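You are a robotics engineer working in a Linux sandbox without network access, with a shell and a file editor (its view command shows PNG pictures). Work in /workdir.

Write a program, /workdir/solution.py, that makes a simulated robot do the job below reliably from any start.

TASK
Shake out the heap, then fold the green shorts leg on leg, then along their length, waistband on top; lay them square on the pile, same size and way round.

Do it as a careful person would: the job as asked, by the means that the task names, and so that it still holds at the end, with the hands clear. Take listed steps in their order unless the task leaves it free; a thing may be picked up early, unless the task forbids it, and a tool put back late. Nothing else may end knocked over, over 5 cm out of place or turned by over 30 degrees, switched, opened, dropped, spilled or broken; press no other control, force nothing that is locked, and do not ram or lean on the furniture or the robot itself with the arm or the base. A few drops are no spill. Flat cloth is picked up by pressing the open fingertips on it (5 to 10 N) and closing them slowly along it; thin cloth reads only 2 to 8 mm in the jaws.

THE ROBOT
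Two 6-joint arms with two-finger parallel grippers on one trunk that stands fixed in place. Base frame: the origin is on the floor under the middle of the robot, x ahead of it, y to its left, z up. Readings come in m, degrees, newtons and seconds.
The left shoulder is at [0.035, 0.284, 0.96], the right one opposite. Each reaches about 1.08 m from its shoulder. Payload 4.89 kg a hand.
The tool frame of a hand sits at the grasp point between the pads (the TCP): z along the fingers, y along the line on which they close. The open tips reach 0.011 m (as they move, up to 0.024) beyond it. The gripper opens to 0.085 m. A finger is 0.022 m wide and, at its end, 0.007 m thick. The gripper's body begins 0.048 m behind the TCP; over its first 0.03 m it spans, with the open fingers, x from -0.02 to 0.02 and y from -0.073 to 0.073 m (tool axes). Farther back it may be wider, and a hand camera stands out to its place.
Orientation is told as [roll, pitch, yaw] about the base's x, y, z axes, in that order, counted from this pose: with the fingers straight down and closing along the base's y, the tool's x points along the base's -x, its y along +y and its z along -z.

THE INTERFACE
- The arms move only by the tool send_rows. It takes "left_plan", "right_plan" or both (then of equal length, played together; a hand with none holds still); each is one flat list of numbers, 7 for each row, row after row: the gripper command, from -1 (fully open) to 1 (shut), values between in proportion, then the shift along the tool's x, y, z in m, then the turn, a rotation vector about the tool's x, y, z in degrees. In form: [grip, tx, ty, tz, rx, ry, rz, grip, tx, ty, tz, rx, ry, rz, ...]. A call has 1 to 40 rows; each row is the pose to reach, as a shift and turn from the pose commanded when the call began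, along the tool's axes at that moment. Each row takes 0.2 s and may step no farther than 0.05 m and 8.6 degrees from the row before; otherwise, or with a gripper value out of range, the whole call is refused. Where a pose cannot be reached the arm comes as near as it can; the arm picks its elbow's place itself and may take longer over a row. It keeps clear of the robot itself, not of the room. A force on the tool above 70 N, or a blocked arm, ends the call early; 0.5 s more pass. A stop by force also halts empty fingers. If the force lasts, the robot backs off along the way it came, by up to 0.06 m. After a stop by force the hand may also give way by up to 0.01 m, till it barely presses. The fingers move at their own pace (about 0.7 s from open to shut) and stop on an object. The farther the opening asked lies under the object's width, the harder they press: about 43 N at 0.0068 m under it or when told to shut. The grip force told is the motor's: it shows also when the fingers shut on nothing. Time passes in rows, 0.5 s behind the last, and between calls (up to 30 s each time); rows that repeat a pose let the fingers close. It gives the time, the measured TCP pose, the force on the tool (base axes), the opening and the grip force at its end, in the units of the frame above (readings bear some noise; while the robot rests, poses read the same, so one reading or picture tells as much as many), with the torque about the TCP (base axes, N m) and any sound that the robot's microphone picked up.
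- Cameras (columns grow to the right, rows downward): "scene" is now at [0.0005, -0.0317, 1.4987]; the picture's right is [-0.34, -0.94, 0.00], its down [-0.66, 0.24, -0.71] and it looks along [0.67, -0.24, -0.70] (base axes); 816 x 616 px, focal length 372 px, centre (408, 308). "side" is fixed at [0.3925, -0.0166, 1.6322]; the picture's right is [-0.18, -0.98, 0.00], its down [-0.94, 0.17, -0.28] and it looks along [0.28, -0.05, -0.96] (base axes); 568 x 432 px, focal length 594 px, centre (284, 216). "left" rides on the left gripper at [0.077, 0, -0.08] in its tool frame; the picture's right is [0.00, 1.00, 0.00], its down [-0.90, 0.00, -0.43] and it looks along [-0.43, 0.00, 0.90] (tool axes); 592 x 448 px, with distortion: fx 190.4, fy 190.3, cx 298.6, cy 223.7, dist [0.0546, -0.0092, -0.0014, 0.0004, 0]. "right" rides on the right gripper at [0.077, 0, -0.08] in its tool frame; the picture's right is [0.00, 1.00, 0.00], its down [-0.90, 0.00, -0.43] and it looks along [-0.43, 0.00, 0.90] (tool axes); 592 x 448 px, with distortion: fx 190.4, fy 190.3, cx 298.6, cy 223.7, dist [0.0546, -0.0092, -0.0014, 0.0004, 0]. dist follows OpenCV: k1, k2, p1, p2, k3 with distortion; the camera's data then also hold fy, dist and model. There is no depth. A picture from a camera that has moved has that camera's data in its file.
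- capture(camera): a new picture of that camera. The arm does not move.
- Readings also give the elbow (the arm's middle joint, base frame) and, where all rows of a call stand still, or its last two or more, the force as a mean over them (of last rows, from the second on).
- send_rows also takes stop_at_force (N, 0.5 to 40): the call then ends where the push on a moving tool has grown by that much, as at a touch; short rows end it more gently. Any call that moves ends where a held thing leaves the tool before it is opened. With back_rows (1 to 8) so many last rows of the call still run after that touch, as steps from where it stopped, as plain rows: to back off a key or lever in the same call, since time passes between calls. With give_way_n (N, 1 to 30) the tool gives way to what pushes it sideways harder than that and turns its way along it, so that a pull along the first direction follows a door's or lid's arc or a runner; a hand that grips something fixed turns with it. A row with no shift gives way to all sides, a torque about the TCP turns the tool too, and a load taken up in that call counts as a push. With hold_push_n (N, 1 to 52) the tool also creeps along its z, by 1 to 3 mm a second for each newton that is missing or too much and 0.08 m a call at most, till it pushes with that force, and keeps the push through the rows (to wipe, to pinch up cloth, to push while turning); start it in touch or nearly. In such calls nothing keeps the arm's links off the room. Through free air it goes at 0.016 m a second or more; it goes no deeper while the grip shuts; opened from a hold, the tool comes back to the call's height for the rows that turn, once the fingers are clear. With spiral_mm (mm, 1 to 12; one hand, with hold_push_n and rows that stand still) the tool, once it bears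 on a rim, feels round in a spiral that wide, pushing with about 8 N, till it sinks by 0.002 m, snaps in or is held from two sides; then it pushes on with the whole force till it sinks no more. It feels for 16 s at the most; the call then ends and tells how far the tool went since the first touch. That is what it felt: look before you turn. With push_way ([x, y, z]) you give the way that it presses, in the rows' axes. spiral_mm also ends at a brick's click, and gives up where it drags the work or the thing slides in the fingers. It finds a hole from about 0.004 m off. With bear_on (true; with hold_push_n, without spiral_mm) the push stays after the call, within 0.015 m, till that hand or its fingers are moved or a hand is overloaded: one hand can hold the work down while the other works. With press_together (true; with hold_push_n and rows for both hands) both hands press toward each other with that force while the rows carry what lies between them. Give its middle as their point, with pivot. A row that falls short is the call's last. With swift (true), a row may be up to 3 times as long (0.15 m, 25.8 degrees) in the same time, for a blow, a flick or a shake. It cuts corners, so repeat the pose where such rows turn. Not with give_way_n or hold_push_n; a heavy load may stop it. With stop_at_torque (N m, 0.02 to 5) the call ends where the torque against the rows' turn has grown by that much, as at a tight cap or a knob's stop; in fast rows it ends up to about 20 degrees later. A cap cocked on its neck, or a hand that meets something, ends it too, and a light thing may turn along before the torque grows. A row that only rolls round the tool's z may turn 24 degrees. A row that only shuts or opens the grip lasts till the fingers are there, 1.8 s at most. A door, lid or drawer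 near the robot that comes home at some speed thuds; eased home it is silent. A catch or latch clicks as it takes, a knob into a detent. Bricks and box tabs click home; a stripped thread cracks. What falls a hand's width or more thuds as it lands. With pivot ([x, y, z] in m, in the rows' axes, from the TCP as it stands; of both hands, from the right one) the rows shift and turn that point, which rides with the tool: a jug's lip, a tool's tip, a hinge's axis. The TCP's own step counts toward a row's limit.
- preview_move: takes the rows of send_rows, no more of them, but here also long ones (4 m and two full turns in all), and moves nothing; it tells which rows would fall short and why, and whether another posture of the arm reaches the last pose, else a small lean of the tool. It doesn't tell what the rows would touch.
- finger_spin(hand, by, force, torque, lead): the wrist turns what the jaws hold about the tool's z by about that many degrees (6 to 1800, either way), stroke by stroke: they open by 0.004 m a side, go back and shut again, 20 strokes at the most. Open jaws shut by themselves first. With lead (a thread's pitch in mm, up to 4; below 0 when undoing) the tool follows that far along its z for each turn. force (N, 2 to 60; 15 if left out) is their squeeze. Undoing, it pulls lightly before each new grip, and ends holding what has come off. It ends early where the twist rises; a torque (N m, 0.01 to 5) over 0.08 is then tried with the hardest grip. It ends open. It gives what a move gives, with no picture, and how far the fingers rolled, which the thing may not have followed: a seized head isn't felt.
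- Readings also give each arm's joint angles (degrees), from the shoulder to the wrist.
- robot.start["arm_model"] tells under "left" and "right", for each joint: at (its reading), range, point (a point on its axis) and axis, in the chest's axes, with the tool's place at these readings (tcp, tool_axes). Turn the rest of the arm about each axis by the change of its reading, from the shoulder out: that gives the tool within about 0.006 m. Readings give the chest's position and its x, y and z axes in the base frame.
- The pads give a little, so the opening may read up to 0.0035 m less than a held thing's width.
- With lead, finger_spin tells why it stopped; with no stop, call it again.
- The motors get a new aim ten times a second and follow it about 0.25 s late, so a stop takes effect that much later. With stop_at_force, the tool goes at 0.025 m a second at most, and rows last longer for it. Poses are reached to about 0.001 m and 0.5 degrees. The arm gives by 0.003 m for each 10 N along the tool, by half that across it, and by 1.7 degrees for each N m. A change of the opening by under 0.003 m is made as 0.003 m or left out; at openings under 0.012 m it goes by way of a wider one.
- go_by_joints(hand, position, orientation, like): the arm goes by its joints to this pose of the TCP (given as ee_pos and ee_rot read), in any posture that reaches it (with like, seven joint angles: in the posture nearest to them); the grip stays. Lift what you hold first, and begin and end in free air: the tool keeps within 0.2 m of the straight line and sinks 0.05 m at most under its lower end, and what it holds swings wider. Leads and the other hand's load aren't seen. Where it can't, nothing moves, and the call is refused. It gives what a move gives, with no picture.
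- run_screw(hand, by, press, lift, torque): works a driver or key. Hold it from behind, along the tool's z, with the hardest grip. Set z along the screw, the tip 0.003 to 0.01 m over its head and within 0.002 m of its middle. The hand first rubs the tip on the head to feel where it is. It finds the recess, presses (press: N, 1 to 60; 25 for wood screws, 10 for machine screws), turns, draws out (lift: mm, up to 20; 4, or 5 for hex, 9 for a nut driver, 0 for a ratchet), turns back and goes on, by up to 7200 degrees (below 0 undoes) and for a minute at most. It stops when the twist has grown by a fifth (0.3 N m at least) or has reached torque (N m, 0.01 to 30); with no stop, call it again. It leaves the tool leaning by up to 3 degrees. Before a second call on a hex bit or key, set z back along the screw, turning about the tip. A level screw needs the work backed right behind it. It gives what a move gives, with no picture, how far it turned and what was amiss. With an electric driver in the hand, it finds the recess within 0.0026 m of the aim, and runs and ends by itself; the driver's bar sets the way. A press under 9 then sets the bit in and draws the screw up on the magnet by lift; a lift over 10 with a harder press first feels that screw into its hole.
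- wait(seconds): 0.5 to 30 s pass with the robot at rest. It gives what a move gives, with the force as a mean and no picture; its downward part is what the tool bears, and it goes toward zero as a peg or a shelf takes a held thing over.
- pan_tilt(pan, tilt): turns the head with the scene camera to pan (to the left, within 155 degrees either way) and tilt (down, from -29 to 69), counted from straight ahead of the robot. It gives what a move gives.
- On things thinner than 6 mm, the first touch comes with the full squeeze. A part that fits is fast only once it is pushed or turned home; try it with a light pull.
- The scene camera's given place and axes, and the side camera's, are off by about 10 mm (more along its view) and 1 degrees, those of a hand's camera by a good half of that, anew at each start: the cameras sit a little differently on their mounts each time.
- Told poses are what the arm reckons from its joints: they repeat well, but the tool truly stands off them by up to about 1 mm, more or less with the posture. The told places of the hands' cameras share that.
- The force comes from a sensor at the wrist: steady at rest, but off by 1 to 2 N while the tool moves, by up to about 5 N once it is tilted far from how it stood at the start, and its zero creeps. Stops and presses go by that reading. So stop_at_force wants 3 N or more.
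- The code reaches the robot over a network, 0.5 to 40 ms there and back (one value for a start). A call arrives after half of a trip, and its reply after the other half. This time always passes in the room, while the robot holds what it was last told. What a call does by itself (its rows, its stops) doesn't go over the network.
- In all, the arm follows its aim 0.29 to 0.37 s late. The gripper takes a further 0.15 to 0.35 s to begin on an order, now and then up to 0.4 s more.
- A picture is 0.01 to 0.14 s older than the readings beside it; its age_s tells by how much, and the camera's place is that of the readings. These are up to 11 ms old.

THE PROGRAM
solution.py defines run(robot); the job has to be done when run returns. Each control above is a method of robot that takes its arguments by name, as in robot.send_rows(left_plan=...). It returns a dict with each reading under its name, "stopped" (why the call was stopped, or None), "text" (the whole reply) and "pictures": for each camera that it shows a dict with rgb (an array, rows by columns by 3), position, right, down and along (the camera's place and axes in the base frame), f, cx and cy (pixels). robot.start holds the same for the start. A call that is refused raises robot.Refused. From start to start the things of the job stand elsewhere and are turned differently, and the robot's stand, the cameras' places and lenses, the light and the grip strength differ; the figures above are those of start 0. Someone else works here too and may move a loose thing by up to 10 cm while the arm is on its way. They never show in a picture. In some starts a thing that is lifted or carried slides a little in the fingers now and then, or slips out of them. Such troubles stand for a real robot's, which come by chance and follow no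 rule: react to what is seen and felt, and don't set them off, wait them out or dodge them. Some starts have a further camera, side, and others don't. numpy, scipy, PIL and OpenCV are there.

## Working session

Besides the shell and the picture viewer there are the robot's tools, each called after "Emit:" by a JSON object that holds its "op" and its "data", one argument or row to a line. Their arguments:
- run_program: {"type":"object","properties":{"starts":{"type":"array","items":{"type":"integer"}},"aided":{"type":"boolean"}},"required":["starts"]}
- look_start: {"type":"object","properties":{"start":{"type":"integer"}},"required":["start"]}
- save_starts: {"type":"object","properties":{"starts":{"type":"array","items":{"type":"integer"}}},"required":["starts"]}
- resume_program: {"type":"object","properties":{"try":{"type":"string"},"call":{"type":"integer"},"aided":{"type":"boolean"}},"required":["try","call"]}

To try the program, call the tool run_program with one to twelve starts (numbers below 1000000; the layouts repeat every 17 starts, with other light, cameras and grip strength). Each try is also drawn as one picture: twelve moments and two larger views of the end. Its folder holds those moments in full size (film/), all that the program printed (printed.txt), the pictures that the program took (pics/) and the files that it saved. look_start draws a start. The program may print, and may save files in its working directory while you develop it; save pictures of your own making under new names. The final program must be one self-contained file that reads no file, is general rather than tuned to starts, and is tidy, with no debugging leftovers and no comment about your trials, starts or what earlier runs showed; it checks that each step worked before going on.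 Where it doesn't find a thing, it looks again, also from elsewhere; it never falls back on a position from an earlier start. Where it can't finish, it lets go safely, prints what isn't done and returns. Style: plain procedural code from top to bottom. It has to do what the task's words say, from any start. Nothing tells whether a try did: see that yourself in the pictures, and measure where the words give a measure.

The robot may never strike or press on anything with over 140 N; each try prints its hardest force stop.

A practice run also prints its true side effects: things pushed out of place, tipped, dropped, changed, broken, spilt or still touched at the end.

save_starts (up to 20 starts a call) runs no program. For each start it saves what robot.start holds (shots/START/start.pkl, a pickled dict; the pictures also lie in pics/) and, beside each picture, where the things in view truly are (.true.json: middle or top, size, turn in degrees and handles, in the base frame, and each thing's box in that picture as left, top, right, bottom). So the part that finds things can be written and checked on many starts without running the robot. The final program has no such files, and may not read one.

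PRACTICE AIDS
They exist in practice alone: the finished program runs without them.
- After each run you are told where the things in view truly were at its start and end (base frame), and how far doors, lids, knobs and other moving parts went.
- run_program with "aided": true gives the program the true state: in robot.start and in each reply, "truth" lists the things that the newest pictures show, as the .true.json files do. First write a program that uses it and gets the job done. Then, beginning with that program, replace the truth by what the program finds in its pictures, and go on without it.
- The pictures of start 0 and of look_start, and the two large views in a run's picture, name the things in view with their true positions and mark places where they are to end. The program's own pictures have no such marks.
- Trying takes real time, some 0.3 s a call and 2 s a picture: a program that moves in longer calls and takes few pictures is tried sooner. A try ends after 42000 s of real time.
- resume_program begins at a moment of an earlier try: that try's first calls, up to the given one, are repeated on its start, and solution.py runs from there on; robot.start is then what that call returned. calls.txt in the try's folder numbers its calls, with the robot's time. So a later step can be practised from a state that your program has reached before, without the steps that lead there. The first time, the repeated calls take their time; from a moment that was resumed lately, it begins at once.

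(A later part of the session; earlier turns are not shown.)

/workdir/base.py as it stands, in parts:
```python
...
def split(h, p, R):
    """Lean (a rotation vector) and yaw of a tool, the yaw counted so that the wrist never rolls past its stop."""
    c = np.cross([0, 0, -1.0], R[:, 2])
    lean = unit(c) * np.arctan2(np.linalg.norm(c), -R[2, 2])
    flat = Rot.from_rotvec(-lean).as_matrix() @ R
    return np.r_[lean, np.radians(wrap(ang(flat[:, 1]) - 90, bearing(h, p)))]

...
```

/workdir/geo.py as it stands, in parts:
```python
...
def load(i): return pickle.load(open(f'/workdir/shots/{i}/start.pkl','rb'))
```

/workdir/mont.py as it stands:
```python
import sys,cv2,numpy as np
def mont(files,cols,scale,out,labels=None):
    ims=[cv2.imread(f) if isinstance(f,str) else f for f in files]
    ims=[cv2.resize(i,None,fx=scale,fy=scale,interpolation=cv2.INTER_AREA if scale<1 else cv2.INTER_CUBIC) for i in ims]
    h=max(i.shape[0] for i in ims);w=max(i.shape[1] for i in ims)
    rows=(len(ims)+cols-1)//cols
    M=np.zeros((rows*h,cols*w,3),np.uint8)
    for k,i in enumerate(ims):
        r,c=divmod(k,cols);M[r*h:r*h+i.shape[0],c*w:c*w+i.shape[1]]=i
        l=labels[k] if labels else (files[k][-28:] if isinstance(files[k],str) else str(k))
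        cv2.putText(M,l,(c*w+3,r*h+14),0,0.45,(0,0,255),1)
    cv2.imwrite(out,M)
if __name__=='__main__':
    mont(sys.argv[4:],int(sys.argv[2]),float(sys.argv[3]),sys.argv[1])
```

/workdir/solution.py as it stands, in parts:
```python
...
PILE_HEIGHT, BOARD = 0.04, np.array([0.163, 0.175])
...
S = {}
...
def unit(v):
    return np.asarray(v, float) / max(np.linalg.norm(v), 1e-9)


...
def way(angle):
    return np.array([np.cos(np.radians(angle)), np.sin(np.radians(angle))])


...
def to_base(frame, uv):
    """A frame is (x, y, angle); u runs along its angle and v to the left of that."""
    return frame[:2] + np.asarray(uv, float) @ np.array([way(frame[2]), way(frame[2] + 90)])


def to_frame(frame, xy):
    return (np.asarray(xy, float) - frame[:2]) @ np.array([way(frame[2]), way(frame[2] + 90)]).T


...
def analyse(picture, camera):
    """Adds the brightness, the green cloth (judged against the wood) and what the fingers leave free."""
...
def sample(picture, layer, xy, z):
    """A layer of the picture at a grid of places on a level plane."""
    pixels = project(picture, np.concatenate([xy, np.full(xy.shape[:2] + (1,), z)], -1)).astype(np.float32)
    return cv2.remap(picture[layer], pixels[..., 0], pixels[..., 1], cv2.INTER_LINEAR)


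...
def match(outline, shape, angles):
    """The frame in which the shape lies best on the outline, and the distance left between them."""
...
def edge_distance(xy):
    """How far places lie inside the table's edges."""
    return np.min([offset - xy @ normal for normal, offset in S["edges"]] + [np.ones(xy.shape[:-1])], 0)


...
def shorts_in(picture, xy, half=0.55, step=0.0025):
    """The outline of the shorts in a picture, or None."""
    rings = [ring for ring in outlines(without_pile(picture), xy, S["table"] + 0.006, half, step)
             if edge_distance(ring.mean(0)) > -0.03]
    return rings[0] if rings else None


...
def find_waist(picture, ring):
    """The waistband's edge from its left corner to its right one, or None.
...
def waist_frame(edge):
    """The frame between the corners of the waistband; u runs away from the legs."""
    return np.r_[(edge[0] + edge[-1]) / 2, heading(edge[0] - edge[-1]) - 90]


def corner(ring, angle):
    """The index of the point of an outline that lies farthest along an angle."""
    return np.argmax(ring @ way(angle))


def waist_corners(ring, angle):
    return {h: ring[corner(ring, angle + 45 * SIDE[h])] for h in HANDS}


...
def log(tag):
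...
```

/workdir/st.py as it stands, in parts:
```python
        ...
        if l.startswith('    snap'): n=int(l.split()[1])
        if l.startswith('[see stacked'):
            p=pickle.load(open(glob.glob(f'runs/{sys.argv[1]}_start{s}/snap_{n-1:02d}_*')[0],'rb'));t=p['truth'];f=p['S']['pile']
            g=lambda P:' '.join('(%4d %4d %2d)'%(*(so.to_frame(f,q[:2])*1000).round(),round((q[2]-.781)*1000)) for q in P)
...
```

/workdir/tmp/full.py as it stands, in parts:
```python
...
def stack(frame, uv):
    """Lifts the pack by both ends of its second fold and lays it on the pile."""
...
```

View /workdir/tmp/a.png

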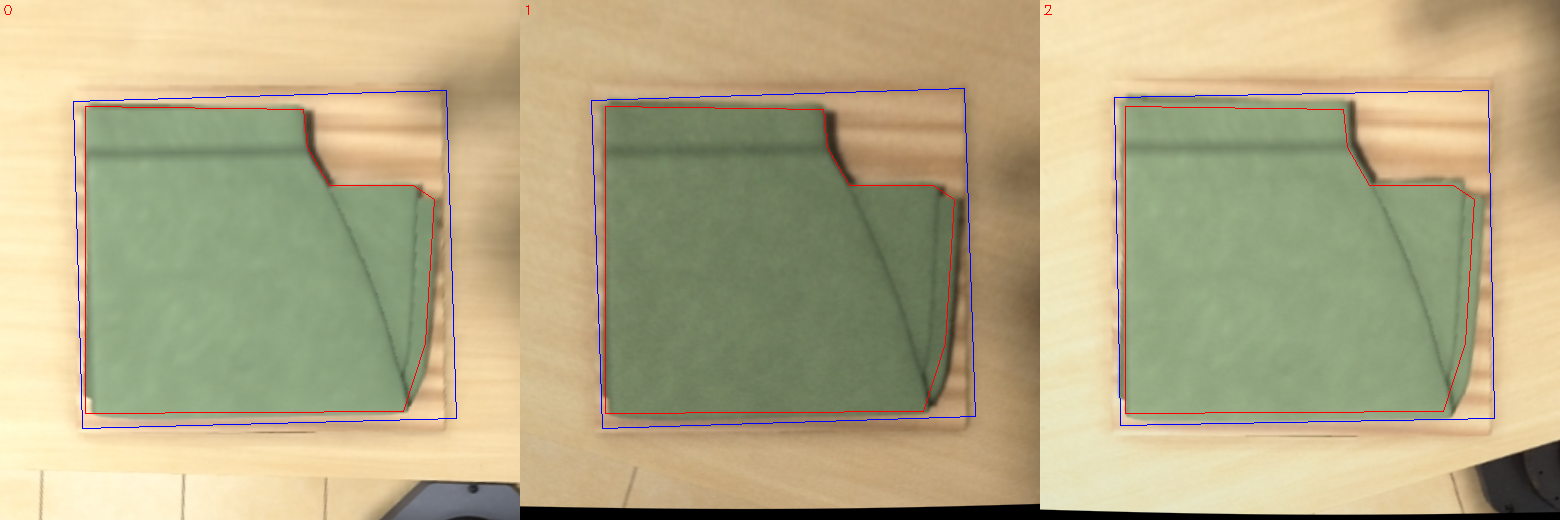

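```bash
cd /workdir && cat sk.py; python sk.py 022 119,123,130,131,132,133,134,135; ls runs/022_start131 runs/022_start133 | grep -E "snap_(1[89]|2[0-5]|3[89]|4[0-8])" | tr '\n' ' '; python tv.py 4 400 022 131:38,40,41,42 133:18,20,21,22 132:21,23,24,25
```

```text
import sys,re,glob,pickle,numpy as np
sys.path.insert(0,'/workdir')
import solution as so
np.set_printoptions(precision=3,suppress=True,linewidth=220)
# sk.py run starts : true corners in the flat frame, from "see flat" on
for s in sys.argv[2].split(','):
    d=f'runs/{sys.argv[1]}_start{s}' if s.isdigit() else f'runs/{sys.argv[1]}_{s}'
    L=open(d+'/log.txt').read().split('\n')
    fr=pickle.load(open(sorted(glob.glob(d+'/snap_*'))[-1],'rb'))['S']['flat'];on=False
    print('==',s)
    for i,l in enumerate(L):
        if l.startswith(('[see flat','[layout')): on=l.startswith('[see flat') or 'resume' in l
        if l.startswith(('[pushed','[see heap')): on=False
        if on and l.startswith(('[see flat','[pinched','[folded','[see raw','[stroked','[see half','[holding')):
            m=re.match(r'\s+H (.*) W (.*) neck (.*) open (\S+) top (\S+)',L[i+1])
            if not m: continue
            P=np.array(eval(m[1])+eval(m[2])+[eval(m[3])]);uv=np.c_[so.to_frame(fr,P[:,:2]),P[:,2]-.74]
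            if l.startswith('[see flat') or not 'o' in dir(): o=[*np.argsort(-uv[:2,1]),*(2+np.argsort(-uv[2:4,1])),4]
            f=re.findall(r'f (\[.*?\])',l)
            print('%-10s'%l[1:9],' | '.join('%s %4d %4d %2d'%(n,*(uv[k]*1000).round()) for n,k in zip(('HL','HR','WL','WR','N'),o)),m[4],m[5],f[0],f[1])
== 119
see flat   HL -474  271 17 | HR -464 -292 10 | WL   -9  185  5 | WR   -3 -169  9 | N    9    7  2 0.93 0.767 [-0.8, 0.3, -0.3] [0.0, 0.3, -0.5]
pinched]   HL -454  271 17 | HR -462 -288 13 | WL  -23  168  5 | WR   -4 -161  9 | N    7   13  2 0.89 0.769 [-3.4, -0.2, 7.8] [5.5, 0.3, 8.4]
folded]    HL -451 -206 14 | HR -461 -291 13 | WL  -32  -82 14 | WR   -4 -162  9 | N    9    9  2 0.5 0.783 [-3.0, -0.7, 0.2] [3.0, 2.6, 1.0]
see half   HL -453 -203 15 | HR -460 -292 13 | WL  -28  -81 21 | WR   -4 -162  9 | N    9    9  1 0.5 0.784 [0.189 0.266 0.269] [0.1, -0.1, -0.3]
stroked    HL -446 -278 20 | HR -459 -296  9 | WL  -14 -115 30 | WR   -4 -162  9 | N    8    9  2 0.48 0.778 [-1.1, -0.5, 0.4] [-0.5, 0.1, -0.3]
see half   HL -446 -278 20 | HR -459 -296  9 | WL  -14 -115 30 | WR   -4 -162  9 | N    8    9  2 0.48 0.778 [0.181 0.247 0.247] [-0.1, 0.4, 0.2]
stroked    HL -446 -278 20 | HR -459 -296  9 | WL  -12 -120 32 | WR   -4 -162  9 | N    8    9  2 0.48 0.78 [-1.0, -0.5, -1.2] [0.3, -0.1, -0.5]
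see half   HL -446 -278 20 | HR -459 -296  9 | WL  -12 -120 32 | WR   -4 -162  9 | N    8    9  2 0.48 0.78 [0.184 0.257 0.253] [-0.2, -0.3, -0.8]
== 123
see flat   HL -476  269 13 | HR -464 -297 16 | WL   -1  188  9 | WR   -3 -179  1 | N    7    1  2 0.93 0.768 [-0.1, 0.2, 0.3] [0.5, 0.3, 0.0]
pinched]   HL -470  266 16 | HR -460 -292 15 | WL  -14  172  4 | WR   -2 -172  1 | N    9    7  2 0.91 0.766 [-3.2, -1.9, 6.9] [4.4, -0.7, 6.2]
folded]    HL -467 -213 20 | HR -459 -300 16 | WL  -51  -88 12 | WR   -2 -171  1 | N    1    7  9 0.48 0.781 [-1.0, -0.8, 0.0] [2.8, 2.7, 1.5]
see half   HL -476 -214 13 | HR -461 -303 16 | WL  -47  -84 18 | WR   -4 -171  1 | N   -2    7  8 0.48 0.783 [0.189 0.271 0.265] [0.1, 0.3, -0.2]
stroked    HL -466 -287 28 | HR -461 -304 14 | WL  -34 -133 41 | WR   -5 -172  1 | N   -1    7  7 0.48 0.781 [0.4, 0.2, -0.2] [0.7, 0.1, 0.4]
see half   HL -466 -287 28 | HR -461 -304 14 | WL  -34 -133 41 | WR   -5 -172  1 | N   -1    7  7 0.48 0.781 [0.19  0.269 0.265] [0.2, 0.3, 0.1]
stroked    HL -466 -287 28 | HR -461 -304 14 | WL  -20 -172 44 | WR   -3 -177  1 | N    4   -4 13 0.48 0.786 [-0.1, -0.1, 0.3] [0.8, 0.0, 0.3]
see half   HL -466 -287 28 | HR -461 -304 14 | WL  -21 -171 44 | WR   -3 -177  1 | N    3   -4 13 0.48 0.786 [0.181 0.258 0.259] [0.0, 0.4, -0.1]
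== 130
see flat   HL -480  301 15 | HR -454 -231  7 | WL  -20  189 10 | WR   -7 -158  2 | N  -11   28  2 0.91 0.77 [0.4, 1.2, -0.2] [0.2, 0.5, -0.2]
pinched]   HL -459  303  6 | HR -450 -231 10 | WL  -29  179 11 | WR   -3 -151  3 | N   -6   34  2 0.9 0.777 [-4.2, -1.2, 6.7] [3.4, 1.3, 6.4]
folded]    HL -467 -178 16 | HR -450 -233  8 | WL  -39  -95 28 | WR   -3 -151  3 | N  -12   23 24 0.47 0.792 [-2.1, 1.7, 0.3] [1.1, 2.2, 0.7]
see half   HL -474 -176 15 | HR -450 -233  8 | WL  -33 -117 24 | WR   -3 -151  3 | N  -12   27 18 0.47 0.781 [0.192 0.272 0.269] [-0.1, 1.2, -0.2]
stroked    HL -476 -267 16 | HR -450 -239  1 | WL  -35 -130 21 | WR   -3 -151  3 | N  -12   23 20 0.48 0.772 [0.4, 0.9, -0.4] [0.0, 0.7, 0.1]
see half   HL -476 -267 16 | HR -450 -239  1 | WL  -35 -130 21 | WR   -3 -151  3 | N  -12   23 20 0.48 0.772 [0.191 0.274 0.271] [0.1, 0.8, 0.1]
stroked    HL -476 -267 16 | HR -450 -239  1 | WL  -33 -141 27 | WR   -3 -151  3 | N  -11   23 18 0.48 0.772 [0.5, 0.3, 0.4] [0.7, 0.8, -0.5]
see half   HL -476 -267 16 | HR -450 -239  1 | WL  -33 -141 27 | WR   -3 -151  3 | N  -11   23 18 0.48 0.772 [0.188 0.27  0.269] [0.1, 1.1, -0.5]
== 131
see flat   HL -479  289 13 | HR -446 -250 11 | WL  -10  166  7 | WR  -15 -175  2 | N   -8    1  3 0.92 0.771 [0.1, -0.3, 0.4] [0.0, 1.4, -0.6]
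pinched]   HL -455  279 29 | HR -439 -244 15 | WL  -13  162  6 | WR  -12 -165  2 | N   -3   10  4 0.9 0.772 [-3.4, -0.8, 7.3] [0.8, -2.7, 7.8]
folded]    HL -461 -161 15 | HR -440 -245 15 | WL  -32 -111 23 | WR  -11 -167  1 | N    1    3  6 0.51 0.784 [-0.7, -0.7, 1.8] [2.1, -0.2, -0.7]
see half   HL -470 -171 15 | HR -440 -246 15 | WL  -26 -135 24 | WR  -11 -167  2 | N    1    3  6 0.51 0.779 [0.204 0.292 0.294] [0.0, -0.1, 0.6]
stroked    HL -486 -245 10 | HR -435 -258  2 | WL  -24 -139 24 | WR  -11 -167  2 | N    1    2  9 0.5 0.768 [-0.3, 0.2, 1.1] [-0.3, 0.7, -1.4]
see half   HL -486 -245 10 | HR -435 -258  2 | WL  -24 -139 24 | WR  -11 -167  2 | N    1    2  9 0.5 0.768 [0.197 0.28  0.282] [0.2, 0.0, 0.9]
stroked    HL -486 -245 10 | HR -435 -258  2 | WL  -25 -153 30 | WR  -11 -169  2 | N    1    0 11 0.5 0.774 [0.2, -0.1, 0.9] [-0.5, 0.7, -1.7]
see half   HL -486 -245 10 | HR -435 -258  2 | WL  -25 -153 30 | WR  -11 -169  2 | N    1    0 11 0.5 0.774 [0.201 0.289 0.298] [-0.2, -0.3, 1.0]
== 132
see flat   HL -461  164 10 | HR -480 -266 14 | WL    0  177  7 | WR  -13 -166  1 | N   -4   20  3 0.8 0.772 [-0.4, -0.1, 0.0] [-0.7, 0.0, 0.1]
stroked    HL -447  300 16 | HR -480 -266 14 | WL   -2  176  9 | WR  -13 -166  1 | N   -4   20  4 0.9 0.771 [-0.7, 0.2, -0.4] [-0.3, 0.4, -0.1]
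see flat   HL -447  300 16 | HR -480 -266 14 | WL   -2  176  9 | WR  -13 -166  1 | N   -4   20  4 0.9 0.771 [-0.1, -0.3, -0.1] [-0.2, 0.4, 0.1]
pinched]   HL -427  308 11 | HR -475 -261 15 | WL  -10  164  5 | WR  -12 -163  2 | N    0   25  4 0.89 0.776 [-2.0, -1.1, 7.8] [-1.1, -2.0, 7.3]
folded]    HL -425 -181 16 | HR -475 -261 15 | WL  -22  -79 13 | WR  -12 -163  2 | N    4   19  6 0.49 0.791 [-0.7, 0.1, 0.5] [0.2, 1.8, 0.2]
see half   HL -436 -187 24 | HR -475 -261 15 | WL  -17  -72 17 | WR  -12 -163  2 | N    4   20  4 0.5 0.781 [0.197 0.275 0.294] [0.3, -0.4, -0.3]
stroked    HL -437 -271 13 | HR -475 -264 13 | WL  -16 -110 30 | WR  -12 -164  1 | N    3   13 15 0.47 0.775 [-0.5, -0.2, -0.4] [0.0, 0.8, -0.4]
see half   HL -437 -271 14 | HR -475 -264 13 | WL  -16 -110 30 | WR  -12 -164  1 | N    3   13 15 0.47 0.775 [0.183 0.269 0.272] [-0.8, -0.1, 0.1]
stroked    HL -437 -271 14 | HR -475 -264 13 | WL   -7 -129 38 | WR  -14 -169  1 | N    5    8 17 0.47 0.785 [-0.2, -0.2, -0.1] [-0.8, 0.1, -0.2]
see half   HL -437 -271 14 | HR -475 -264 13 | WL   -7 -129 38 | WR  -14 -169  1 | N    5    8 17 0.47 0.785 [0.18  0.271 0.276] [-0.4, -0.3, 0.2]
== 133
see flat   HL -480  265  4 | HR -462 -295 -19 | WL  -11  179  9 | WR   -4 -172  1 | N   -1   14  2 0.93 0.767 [-0.1, 0.0, 0.4] [1.1, -0.3, 0.3]
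pinched]   HL -456  260  2 | HR -459 -289 -11 | WL  -21  165 10 | WR    0 -164  2 | N    4   20  2 0.9 0.77 [-2.4, -2.9, 7.7] [2.1, 0.1, 8.7]
folded]    HL -463 -212  6 | HR -459 -293 -9 | WL  -30 -101 29 | WR    0 -164  2 | N    5   16  8 0.52 0.788 [0.0, -0.7, 1.4] [1.1, 1.1, 1.8]
see half   HL -461 -211 -3 | HR -459 -293 -10 | WL  -25 -112 30 | WR    0 -164  2 | N    4   17  6 0.52 0.785 [0.195 0.277 0.297] [0.1, -0.8, 0.1]
stroked    HL -465 -251  7 | HR -458 -297 -9 | WL  -18 -140 23 | WR    0 -165  1 | N    3    9 17 0.49 0.77 [0.1, -0.5, -0.4] [-0.5, -0.9, 0.3]
see half   HL -465 -251  7 | HR -457 -297 -9 | WL  -18 -140 23 | WR    0 -165  1 | N    3    9 17 0.49 0.77 [0.181 0.259 0.267] [0.0, -0.4, -0.1]
stroked    HL -465 -251  7 | HR -457 -297 -9 | WL  -18 -140 23 | WR    0 -165  1 | N    3    9 17 0.49 0.77 [0.1, -0.6, 0.0] [0.4, 0.0, 0.6]
see half   HL -465 -251  7 | HR -457 -297 -9 | WL  -18 -140 23 | WR    0 -165  1 | N    3    9 17 0.49 0.77 [0.187 0.27  0.274] [0.0, -0.6, 0.1]
see flat   HL -478  273 10 | HR -477 -268 -11 | WL  -23  159  9 | WR  -17 -162  1 | N   -6    7  2 0.91 0.764 [0.2, -0.7, 0.2] [0.1, 0.0, 0.0]
pinched]   HL -468  267  6 | HR -473 -261 -7 | WL  -31  152 10 | WR  -14 -154  1 | N    1   17  2 0.89 0.765 [-2.9, -1.9, 7.6] [2.2, -1.0, 8.1]
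folded]    HL -490 -177 17 | HR -473 -268 -3 | WL  -51 -103 32 | WR  -14 -154  1 | N   -3    9 12 0.53 0.789 [-0.2, -0.5, 1.9] [0.5, 0.1, -0.4]
see half   HL -475 -175 -33 | HR -472 -267 -8 | WL  -50 -109 19 | WR  -14 -154  1 | N   -2   11  9 0.52 0.781 [0.199 0.29  0.297] [0.5, -0.8, 0.2]
stroked    HL -472 -193 -33 | HR -472 -267 -8 | WL  -49 -112 17 | WR  -14 -154  1 | N   -2   10 10 0.52 0.779 [0.0, -1.0, -0.2] [-0.3, -0.1, -0.5]
see half   HL -472 -193 -33 | HR -472 -267 -8 | WL  -49 -112 17 | WR  -14 -154  1 | N   -2   10 10 0.52 0.779 [0.196 0.293 0.29 ] [0.5, -0.5, 0.0]
stroked    HL -474 -198 -27 | HR -472 -266 -12 | WL  -65 -176 17 | WR  -14 -155  2 | N  -11  -39 28 0.46 0.779 [0.7, -0.5, 0.2] [-0.6, 0.1, 0.0]
see half   HL -474 -198 -27 | HR -472 -266 -12 | WL  -65 -176 17 | WR  -14 -155  2 | N  -11  -39 28 0.46 0.779 [0.17  0.261 0.265] [0.3, -0.5, 0.0]
stroked    HL -474 -198 -27 | HR -472 -266 -12 | WL  -61 -191 21 | WR  -14 -155  1 | N  -11  -39 28 0.46 0.779 [0.5, -0.8, 0.1] [-0.6, 0.0, -0.3]
see half   HL -474 -198 -27 | HR -472 -266 -12 | WL  -61 -191 21 | WR  -14 -155  1 | N  -11  -39 28 0.46 0.779 [0.193 0.276 0.276] [0.3, 0.2, 0.4]
== 134
see flat   HL -467  203 16 | HR -477 -248 13 | WL  -11  168  1 | WR   -6 -183  3 | N  -11    2  2 0.81 0.783 [-0.1, -0.3, -0.1] [0.1, 0.3, -0.3]
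stroked    HL -457  309 17 | HR -477 -248 13 | WL  -12  166  1 | WR   -6 -183  4 | N  -12    2  2 0.91 0.773 [1.4, -0.2, 0.3] [0.0, 0.2, -0.2]
see flat   HL -457  309 17 | HR -477 -248 13 | WL  -12  166  1 | WR   -6 -183  4 | N  -12    2  2 0.91 0.773 [-0.8, -0.2, 0.2] [0.3, -0.1, -0.3]
pinched]   HL -435  307 20 | HR -477 -248 13 | WL  -21  149  1 | WR   -7 -180  5 | N  -12    5  2 0.89 0.773 [-2.4, -0.8, 6.5] [5.6, -2.7, 8.9]
folded]    HL -454 -167 27 | HR -477 -248 13 | WL  -45  -99 10 | WR   -7 -180  5 | N   -9    0  2 0.47 0.789 [-2.2, -0.4, -0.3] [-0.2, 1.1, 0.6]
see half   HL -468 -177 27 | HR -478 -249 13 | WL  -41 -100 13 | WR   -7 -180  5 | N   -9    0  2 0.47 0.78 [0.193 0.259 0.251] [0.1, -0.2, -0.3]
stroked    HL -470 -272 22 | HR -477 -254  3 | WL  -36 -116 30 | WR   -7 -180  5 | N   -9    0  2 0.48 0.778 [-0.2, 0.0, -0.3] [-1.2, 0.1, 0.0]
see half   HL -470 -272 22 | HR -477 -254  3 | WL  -36 -116 30 | WR   -7 -180  5 | N   -9    0  2 0.48 0.778 [0.192 0.259 0.261] [0.3, 0.1, -0.1]
stroked    HL -470 -272 22 | HR -477 -254  3 | WL  -24 -151 36 | WR   -8 -182  5 | N   -9   -1  4 0.47 0.776 [0.0, -0.1, -0.1] [-1.3, 0.5, -0.2]
see half   HL -470 -272 22 | HR -477 -254  3 | WL  -24 -151 36 | WR   -8 -182  5 | N   -9   -1  4 0.47 0.776 [0.179 0.245 0.252] [-0.6, 0.1, -0.1]
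== 135
see flat   HL -488  257 15 | HR -476 -255 17 | WL  -16  167  7 | WR   -2 -173  1 | N   -1   -1  2 0.9 0.769 [-1.3, -0.1, -0.4] [-0.1, -0.6, 0.4]
stroked    HL -488  257 15 | HR -461 -307 -6 | WL  -16  167  7 | WR   -2 -173  1 | N   -1   -1  2 0.93 0.762 [-0.6, -0.4, -0.3] [0.6, -0.5, 0.2]
see flat   HL -488  257 15 | HR -461 -307 -6 | WL  -16  167  7 | WR   -2 -173  1 | N   -1   -1  2 0.93 0.762 [-0.7, 0.1, -0.5] [-0.4, -0.3, 0.4]
pinched]   HL -462  245 21 | HR -460 -299  0 | WL  -29  153  1 | WR   -2 -166  2 | N    3    4  2 0.88 0.766 [-2.5, -0.5, 7.6] [1.6, -1.5, 9.0]
folded]    HL -457 -223 31 | HR -459 -313 -3 | WL  -44 -104 20 | WR   -3 -165  2 | N  -10    5 12 0.46 0.789 [-2.3, -1.1, 0.0] [2.6, 1.4, 1.6]
see half   HL -470 -254 22 | HR -459 -315 -4 | WL  -46  -96 17 | WR   -3 -164  2 | N  -11    5 10 0.46 0.782 [0.177 0.258 0.25 ] [-0.5, 0.0, -0.5]
stroked    HL -459 -281 29 | HR -459 -317 -4 | WL  -49  -95 17 | WR   -3 -164  2 | N  -11    5 10 0.46 0.779 [-0.2, 0.1, -0.9] [0.6, 0.1, 0.1]
see half   HL -459 -281 28 | HR -459 -317 -4 | WL  -49  -95 17 | WR   -3 -164  2 | N  -11    5 10 0.46 0.779 [0.181 0.258 0.25 ] [-0.3, 0.3, -0.5]
stroked    HL -445 -333 15 | HR -459 -316 -5 | WL  -46 -160 29 | WR   -3 -166  2 | N  -10   -7 19 0.46 0.776 [0.0, 0.6, -0.3] [0.6, 0.0, 0.3]
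see half   HL -445 -333 16 | HR -459 -316 -5 | WL  -46 -160 29 | WR   -3 -166  2 | N  -10   -7 19 0.46 0.776 [0.174 0.262 0.267] [-0.6, -0.2, -0.2]
stroked    HL -445 -333 16 | HR -459 -316 -5 | WL  -32 -192 28 | WR   -2 -173  1 | N   -5  -26 24 0.46 0.776 [0.1, -0.2, -0.2] [-0.7, -0.2, 0.0]
see half   HL -445 -333 16 | HR -459 -316 -5 | WL  -32 -192 27 | WR   -2 -173  1 | N   -5  -26 24 0.46 0.776 [0.187 0.26  0.268] [-0.5, 0.4, -0.6]
snap_18_left_released.pkl snap_19_scene_shaken.pkl snap_20_right_hang.pkl snap_21_scene_shaken.pkl snap_22_scene_spread.pkl snap_23_left_released.pkl snap_24_scene_shaken.pkl snap_25_scene_spread.pkl snap_38_left_released.pkl snap_39_scene_pinched.pkl snap_40_right_released.pkl snap_41_right_stroked.pkl snap_42_left_stroked.pkl snap_43_left_crease.pkl snap_44_left_pushed.pkl snap_45_left_stacking.pkl snap_46_scene_stretched.pkl snap_47_scene_pack.pkl snap_48_left_released.pkl snap_18_left_released.pkl snap_19_scene_pinched.pkl snap_20_right_released.pkl snap_21_right_stroked.pkl snap_22_left_stroked.pkl snap_23_left_crease.pkl snap_24_left_pushed.pkl snap_25_left_stacking.pkl snap_38_scene_spread.pkl snap_39_left_released.pkl snap_40_left_released.pkl snap_41_scene_shaken.pkl snap_42_left_released.pkl snap_43_scene_pinched.pkl snap_44_right_released.pkl snap_45_right_stroked.pkl snap_46_right_stroked.pkl snap_47_left_stroked.pkl snap_48_left_crease.pkl 
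```

View /workdir/tmp/a.png

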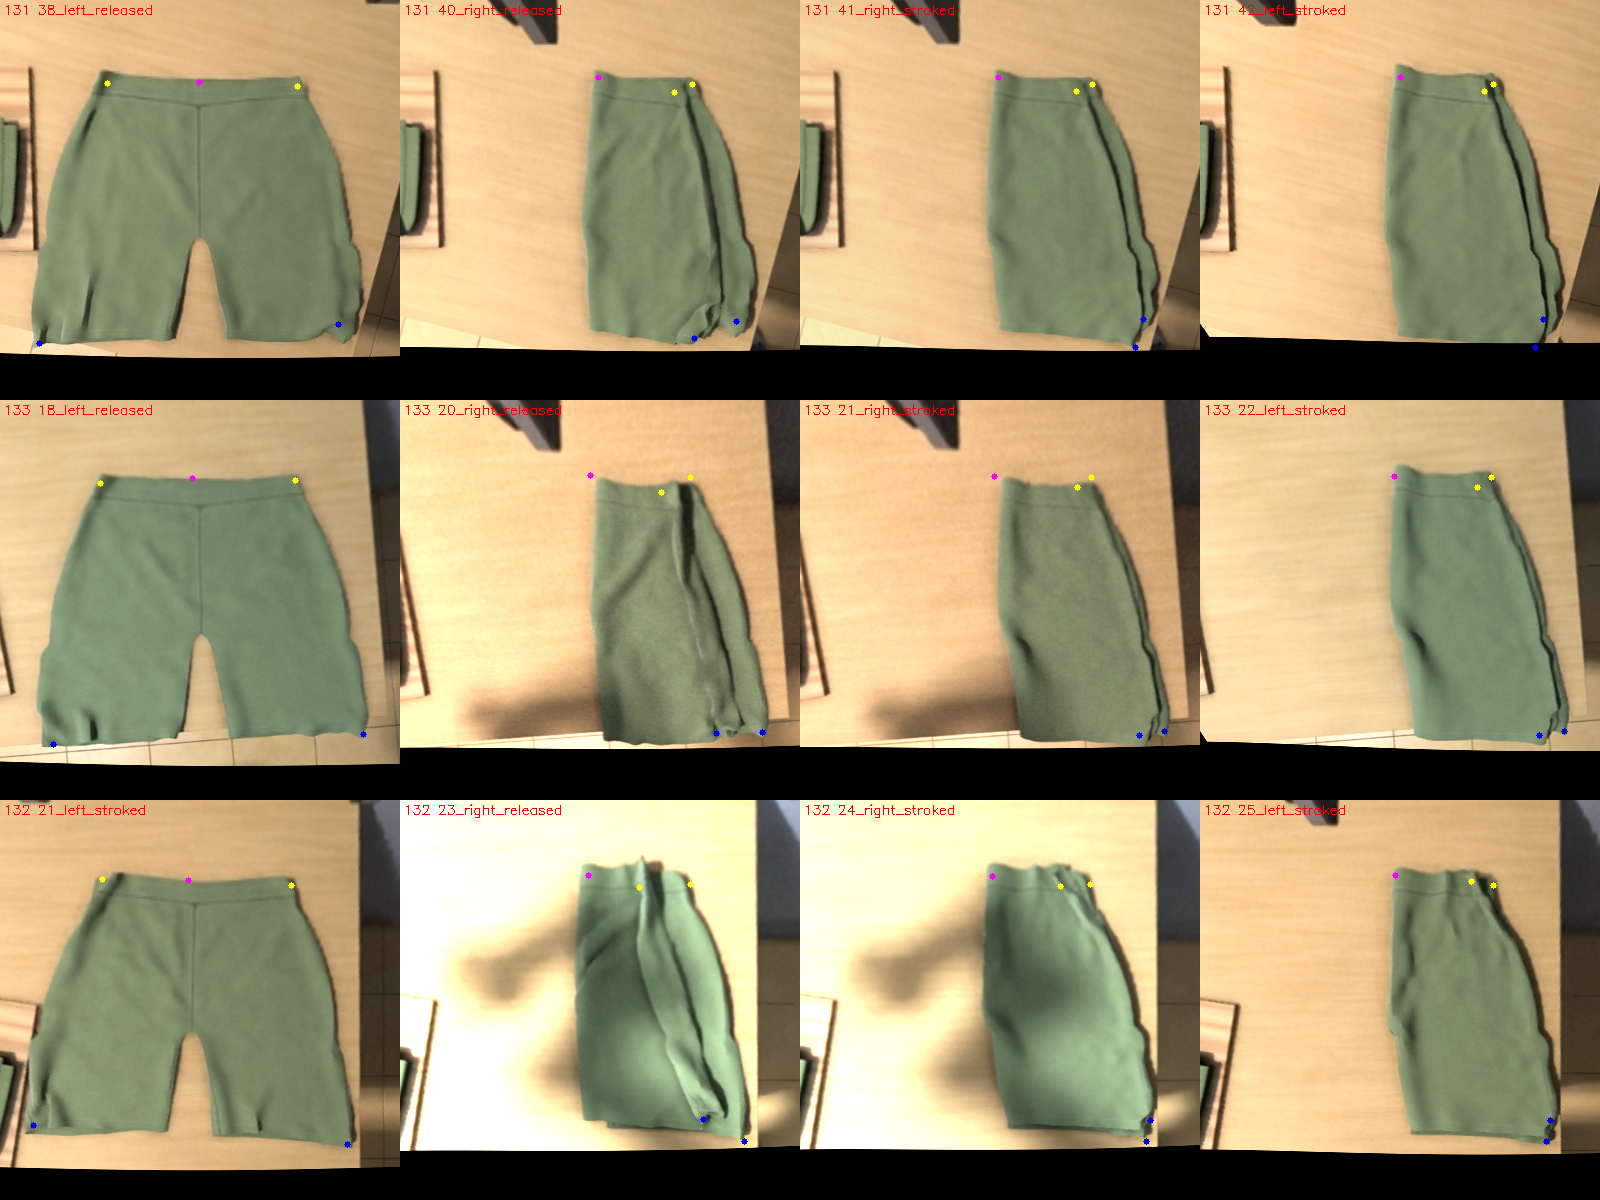

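```bash
cd /workdir && cat > e17.py <<'E'
import sys,glob,pickle,re,numpy as np
import solution as so
from solution import *
np.set_printoptions(precision=3,suppress=True,linewidth=220)
rows=[]
for d in sorted(glob.glob('runs/022_start*'))+sorted(glob.glob('runs/021_start*')):
    L=open(d+'/log.txt').read().split('\n');n=None;flat=None;items=[]
    for i,l in enumerate(L):
        if l.startswith('    snap'): n=int(l.split()[1])
        if l.startswith('[see flat'): flat=n
        if l.startswith('[folded'): items.append([flat,[],[]])
        if l.startswith('[see half') and items:
            m=re.match(r'\[see half \[(.*?)\] \[(.*?)\] \[(.*?)\]',l);items[-1][1].append((np.array(m[1].split(),float),np.array(m[2].split(),float),n))
        if l.startswith('[see stacked') and items: items[-1][2].append(l[13:l.index('] real')])
    for flat,halves,st in items:
        if not halves: continue
        f=glob.glob(d+f'/snap_{flat:02d}_*')[0];p=pickle.load(open(f,'rb'));S.update(p['S']);p=analyse(p,'left')
        ring=shorts_in(p,to_base(S['flat'],[-.24,0]));angle=S['flat'][2]
        waist=waist_corners(ring,angle);hem=corner(ring,angle+135)
        while edge_distance(ring[hem]) < 0.005 and np.linalg.norm(ring[hem] - waist["left"]) > 0.36: hem-=1
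        length=np.linalg.norm(ring[hem]-waist['left'])
        other=waist["right"]+length*unit(ring[corner(ring,angle-135)]-waist["right"])
        fr=np.r_[(waist['left']+waist['right'])/2,angle];uv=to_frame(fr,ring)
        a,b=to_frame(fr,ring[hem]),to_frame(fr,other)
        near=uv[(uv[:,0]<-.33)&(uv[:,0]>-.42)];mid=(near[:,1].max()+near[:,1].min())/2
        crotch=uv[(np.abs(uv[:,1])<.1)&(uv[:,0]<-.15)];crotch=crotch[crotch[:,0].argmax()]
        print(d[5:],flat,'L',a,'R',b,'mid corners %.3f edges %.3f crotch %.3f half %.3f'%((a[1]+b[1])/2,mid,crotch[1],np.ptp(near[:,1])/2),'| first',halves[0][0],'last',halves[-1][0],halves[-1][1][1],st)
E
python e17.py
```

```text
022_start119 17 L [-0.461  0.257] R [-0.436 -0.305] mid corners -0.024 edges -0.018 crotch -0.019 half 0.287 | first [0.189 0.266 0.269] last [0.186 0.257 0.255] -0.288 ['[ 0.002 -0.286] [0.263 0.004]']
022_start123 17 L [-0.461  0.262] R [-0.451 -0.297] mid corners -0.018 edges -0.015 crotch -0.010 half 0.287 | first [0.189 0.271 0.265] last [0.179 0.261 0.259] -0.298 ['[-0.001 -0.295] [ 0.267 -0.001]']
022_start126 26 L [-0.463  0.264] R [-0.46  -0.296] mid corners -0.016 edges -0.011 crotch -0.009 half 0.284 | first [0.178 0.257 0.255] last [0.178 0.255 0.263] -0.297 ['[-0.002 -0.29 ] [0.273 0.   ]']
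022_start129 19 L [-0.455  0.287] R [-0.447 -0.313] mid corners -0.013 edges -0.006 crotch -0.007 half 0.296 | first [0.173 0.253 0.247] last [0.177 0.263 0.266] -0.289 ['[-0.005 -0.29 ] [0.264 0.003]']
022_start130 17 L [-0.476  0.297] R [-0.484 -0.27 ] mid corners 0.014 edges 0.006 crotch 0.005 half 0.297 | first [0.192 0.272 0.269] last [0.188 0.27  0.268] -0.301 ['[-0.009 -0.294] [0.263 0.003]']
022_start131 38 L [-0.425  0.303] R [-0.444 -0.266] mid corners 0.018 edges 0.007 crotch 0.001 half 0.296 | first [0.204 0.292 0.294] last [0.199 0.29  0.298] -0.325 ['[-0.009 -0.322] [0.266 0.001]']
022_start132 21 L [-0.454  0.296] R [-0.453 -0.28 ] mid corners 0.008 edges 0.006 crotch -0.000 half 0.292 | first [0.197 0.275 0.294] last [0.181 0.275 0.277] -0.319 ['[-0.01  -0.297] [0.269 0.   ]']
022_start133 18 L [-0.476  0.279] R [-0.471 -0.295] mid corners -0.008 edges -0.008 crotch -0.008 half 0.298 | first [0.195 0.277 0.297] last [0.187 0.271 0.274] -0.32 ['[-0.005 -0.33 ] [0.268 0.004]']
022_start133 42 L [-0.468  0.29 ] R [-0.483 -0.259] mid corners 0.015 edges 0.010 crotch 0.008 half 0.287 | first [0.199 0.29  0.297] last [0.194 0.276 0.274] -0.296 ['[-0.006 -0.3  ] [0.264 0.002]']
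022_start134 22 L [-0.436  0.321] R [-0.456 -0.247] mid corners 0.037 edges 0.031 crotch 0.025 half 0.291 | first [0.193 0.259 0.251] last [0.178 0.243 0.252] -0.292 ['[-0.001 -0.287] [ 0.266 -0.002]']
022_start135 28 L [-0.457  0.266] R [-0.448 -0.301] mid corners -0.018 edges -0.022 crotch -0.014 half 0.288 | first [0.177 0.258 0.25 ] last [0.185 0.259 0.27 ] -0.308 ['[-0.01  -0.297] [0.261 0.004]']
021_start102 28 L [-0.446  0.266] R [-0.416 -0.283] mid corners -0.008 edges -0.013 crotch -0.006 half 0.282 | first [0.191 0.252 0.257] last [0.18  0.261 0.276] -0.304 ['[-0.012 -0.291] [0.26  0.014]']
021_start103 18 L [-0.471  0.285] R [-0.474 -0.299] mid corners -0.007 edges 0.001 crotch 0.001 half 0.294 | first [0.189 0.266 0.283] last [0.19  0.274 0.283] -0.314 ['[-0.011 -0.292] [0.258 0.013]']
021_start105 21 L [-0.478  0.292] R [-0.484 -0.278] mid corners 0.007 edges 0.008 crotch 0.002 half 0.286 | first [0.187 0.261 0.255] last [0.185 0.263 0.258] -0.303 ['[-0.005 -0.294] [0.261 0.012]']
021_start108 27 L [-0.459  0.25 ] R [-0.439 -0.269] mid corners -0.010 edges -0.008 crotch -0.002 half 0.275 | first [0.189 0.272 0.294] last [0.186 0.259 0.26 ] -0.297 ['[-0.011 -0.293] [0.26  0.011]']
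021_start109 25 L [-0.445  0.295] R [-0.446 -0.283] mid corners 0.006 edges 0.002 crotch 0.000 half 0.289 | first [0.196 0.263 0.255] last [0.183 0.256 0.254] -0.304 ['[-0.008 -0.295] [0.258 0.008]']
021_start110 20 L [-0.477  0.279] R [-0.482 -0.304] mid corners -0.013 edges -0.016 crotch -0.003 half 0.287 | first [0.192 0.272 0.285] last [0.188 0.275 0.278] -0.317 ['[-0.008 -0.296] [0.266 0.012]']
021_start111 18 L [-0.456  0.26 ] R [-0.434 -0.291] mid corners -0.016 edges -0.015 crotch -0.014 half 0.284 | first [0.185 0.24  0.251] last [0.177 0.24  0.248] -0.273 ['[-0.008 -0.285] [0.265 0.019]']
```

```bash
cd /workdir && cat > e18.py <<'E'
import sys,glob,pickle,re,numpy as np,cv2
from solution import *
np.set_printoptions(precision=3,suppress=True,linewidth=220)
for d in sorted(glob.glob('runs/02[012]_start*')):
    L=open(d+'/log.txt').read().split('\n');n=None
    for i,l in enumerate(L):
        if l.startswith('    snap'): n=int(l.split()[1])
        if l.startswith('[see stacked'):
            p=pickle.load(open(glob.glob(d+f'/snap_{n-1:02d}_*')[0],'rb'));S.update(p['S']);p=analyse(p,'left')
            us=np.arange(0.02,0.27,0.002);vs=np.arange(-0.12,-0.02,0.004)
            uv=np.stack(np.meshgrid(us,vs),-1)
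            light=sample(p,'light',to_base(S['pile'],uv),S['table']+PILE_HEIGHT+0.025)
            light=cv2.blur(light,(1,5))
            dip=np.minimum(light[:,:-6],light[:,6:])-light[:,3:-3];uu=us[3:-3]
            band=(uu>.18)&(uu<.248)
            best=dip[:,band].max(1);at=uu[band][dip[:,band].argmax(1)]
            bend=np.abs(light[:,12:]+light[:,:-12]-2*light[:,6:-6])[:,us[6:-6]<.17].max(1)
            print(d[5:],n-1,'seam %.3f at %.3f sd %.3f | elsewhere %.3f bend %.2f'%(np.median(best),np.median(at),np.std(at),np.median(dip[:,uu<.17].max(1)),np.median(bend)),l[13:l.index('] real')])
E
python e18.py
```

```text
020_start100 45 seam 0.081 at 0.246 sd 0.002 | elsewhere 0.014 bend 0.06 [ 0.    -0.307] [ 0.297 -0.011]
020_start85 32 seam 0.129 at 0.238 sd 0.002 | elsewhere 0.015 bend 0.10 [ 0.005 -0.306] [ 0.289 -0.004]
020_start87 37 seam 0.058 at 0.238 sd 0.005 | elsewhere 0.006 bend 0.07 [-0.001 -0.311] [0.291 0.02 ]
020_start89 31 seam 0.056 at 0.230 sd 0.005 | elsewhere 0.018 bend 0.10 [-0.002 -0.301] [0.294 0.029]
020_start97 40 seam 0.075 at 0.202 sd 0.016 | elsewhere 0.010 bend 0.05 [-0.006 -0.322] [ 0.294 -0.004]
021_start102 39 seam 0.131 at 0.248 sd 0.018 | elsewhere 0.020 bend 0.12 [-0.012 -0.291] [0.26  0.014]
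021_start103 29 seam 0.140 at 0.202 sd 0.023 | elsewhere 0.015 bend 0.06 [-0.011 -0.292] [0.258 0.013]
021_start105 32 seam 0.090 at 0.188 sd 0.005 | elsewhere 0.013 bend 0.07 [-0.005 -0.294] [0.261 0.012]
021_start108 39 seam 0.113 at 0.204 sd 0.012 | elsewhere 0.010 bend 0.07 [-0.011 -0.293] [0.26  0.011]
021_start109 36 seam 0.229 at 0.246 sd 0.017 | elsewhere 0.013 bend 0.11 [-0.008 -0.295] [0.258 0.008]
021_start110 31 seam 0.147 at 0.200 sd 0.003 | elsewhere 0.011 bend 0.06 [-0.008 -0.296] [0.266 0.012]
021_start111 29 seam 0.131 at 0.210 sd 0.003 | elsewhere 0.011 bend 0.07 [-0.008 -0.285] [0.265 0.019]
022_start119 27 seam 0.128 at 0.218 sd 0.002 | elsewhere 0.012 bend 0.07 [ 0.002 -0.286] [0.263 0.004]
022_start123 27 seam 0.103 at 0.214 sd 0.004 | elsewhere 0.014 bend 0.06 [-0.001 -0.295] [ 0.267 -0.001]
022_start126 40 seam 0.099 at 0.194 sd 0.002 | elsewhere 0.017 bend 0.06 [-0.002 -0.29 ] [0.273 0.   ]
022_start129 30 seam 0.120 at 0.192 sd 0.001 | elsewhere 0.011 bend 0.05 [-0.005 -0.29 ] [0.264 0.003]
022_start130 27 seam 0.130 at 0.204 sd 0.017 | elsewhere 0.017 bend 0.09 [-0.009 -0.294] [0.263 0.003]
022_start131 48 seam 0.143 at 0.208 sd 0.018 | elsewhere 0.008 bend 0.04 [-0.009 -0.322] [0.266 0.001]
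022_start132 32 seam 0.113 at 0.218 sd 0.002 | elsewhere 0.008 bend 0.07 [-0.01  -0.297] [0.269 0.   ]
022_start133 28 seam 0.128 at 0.212 sd 0.002 | elsewhere 0.010 bend 0.05 [-0.005 -0.33 ] [0.268 0.004]
022_start133 53 seam 0.131 at 0.206 sd 0.004 | elsewhere 0.011 bend 0.07 [-0.006 -0.3  ] [0.264 0.002]
022_start134 32 seam 0.110 at 0.216 sd 0.002 | elsewhere 0.008 bend 0.05 [-0.001 -0.287] [ 0.266 -0.002]
022_start135 39 seam 0.159 at 0.210 sd 0.003 | elsewhere 0.018 bend 0.10 [-0.01  -0.297] [0.261 0.004]
```

```bash
cd /workdir && cat > e19.py <<'E'
import sys,glob,pickle,re,numpy as np,cv2
import solution as so
from solution import *
so.log=lambda t:None;so.dev_waist=lambda *a:None
np.set_printoptions(precision=0,suppress=True,linewidth=220)
def load(d,n):
    f=glob.glob(d+f'/snap_{n:02d}_*')[0];p=pickle.load(open(f,'rb'));S.update(p['S']);return analyse(p,f.split('_')[3])
tot=[]
for d in sorted(glob.glob('runs/02[012]_start*')):
    L=open(d+'/log.txt').read().split('\n');n=None;w=None
    for i,l in enumerate(L):
        if l.startswith('    snap'): n=int(l.split()[1])
        if l.startswith('[waist'): w=n
        if l.startswith('[corners') and w:
            p=load(d,w);ring=shorts_in(p,to_base(S['flat'],[-.13,0]),.4,.002);edge=find_waist(p,ring);w=None
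            if edge is None: continue
            fr=waist_frame(edge);p=load(d,n);ring=shorts_in(p,to_base(fr,[-.05,0]),.4,.002);W=np.array(p['truth']['own_corners'])[2:,:2]
            W=W[np.argsort(-to_frame(fr,W)[:,1])];uv=to_frame(fr,ring);res=[]
            for name,pen in (('old',lambda k:0),('v.21',lambda k:2*np.maximum(np.abs(uv[:,1])-.21,0)),('end',lambda k:np.maximum(np.linalg.norm(ring-edge[-k],axis=1)-.035,0))):
                c=np.array([ring[np.argmax(ring@way(fr[2]+45*s)-pen(k))] for k,s in enumerate((1,-1))])
                res.append(np.linalg.norm(c-W,axis=1)*1000)
            tot.append(res)
            if np.ptp(res,axis=0).max()>3: print(d[5:],n,*res,'edge',np.linalg.norm(edge[[0,-1]]-W,axis=1)*1000)
print(len(tot),np.mean(tot,(0,2)),np.max(tot,(0,2)))
E
python e19.py
```

```text
022_start124 16 [141.   0.] [16.  0.] [16.  0.] edge [19.  1.]
022_start124 27 [104.   2.] [64.  2.] [20.  2.] edge [21.  2.]
39 [10.  8.  8.] [141.  64.  37.]
```

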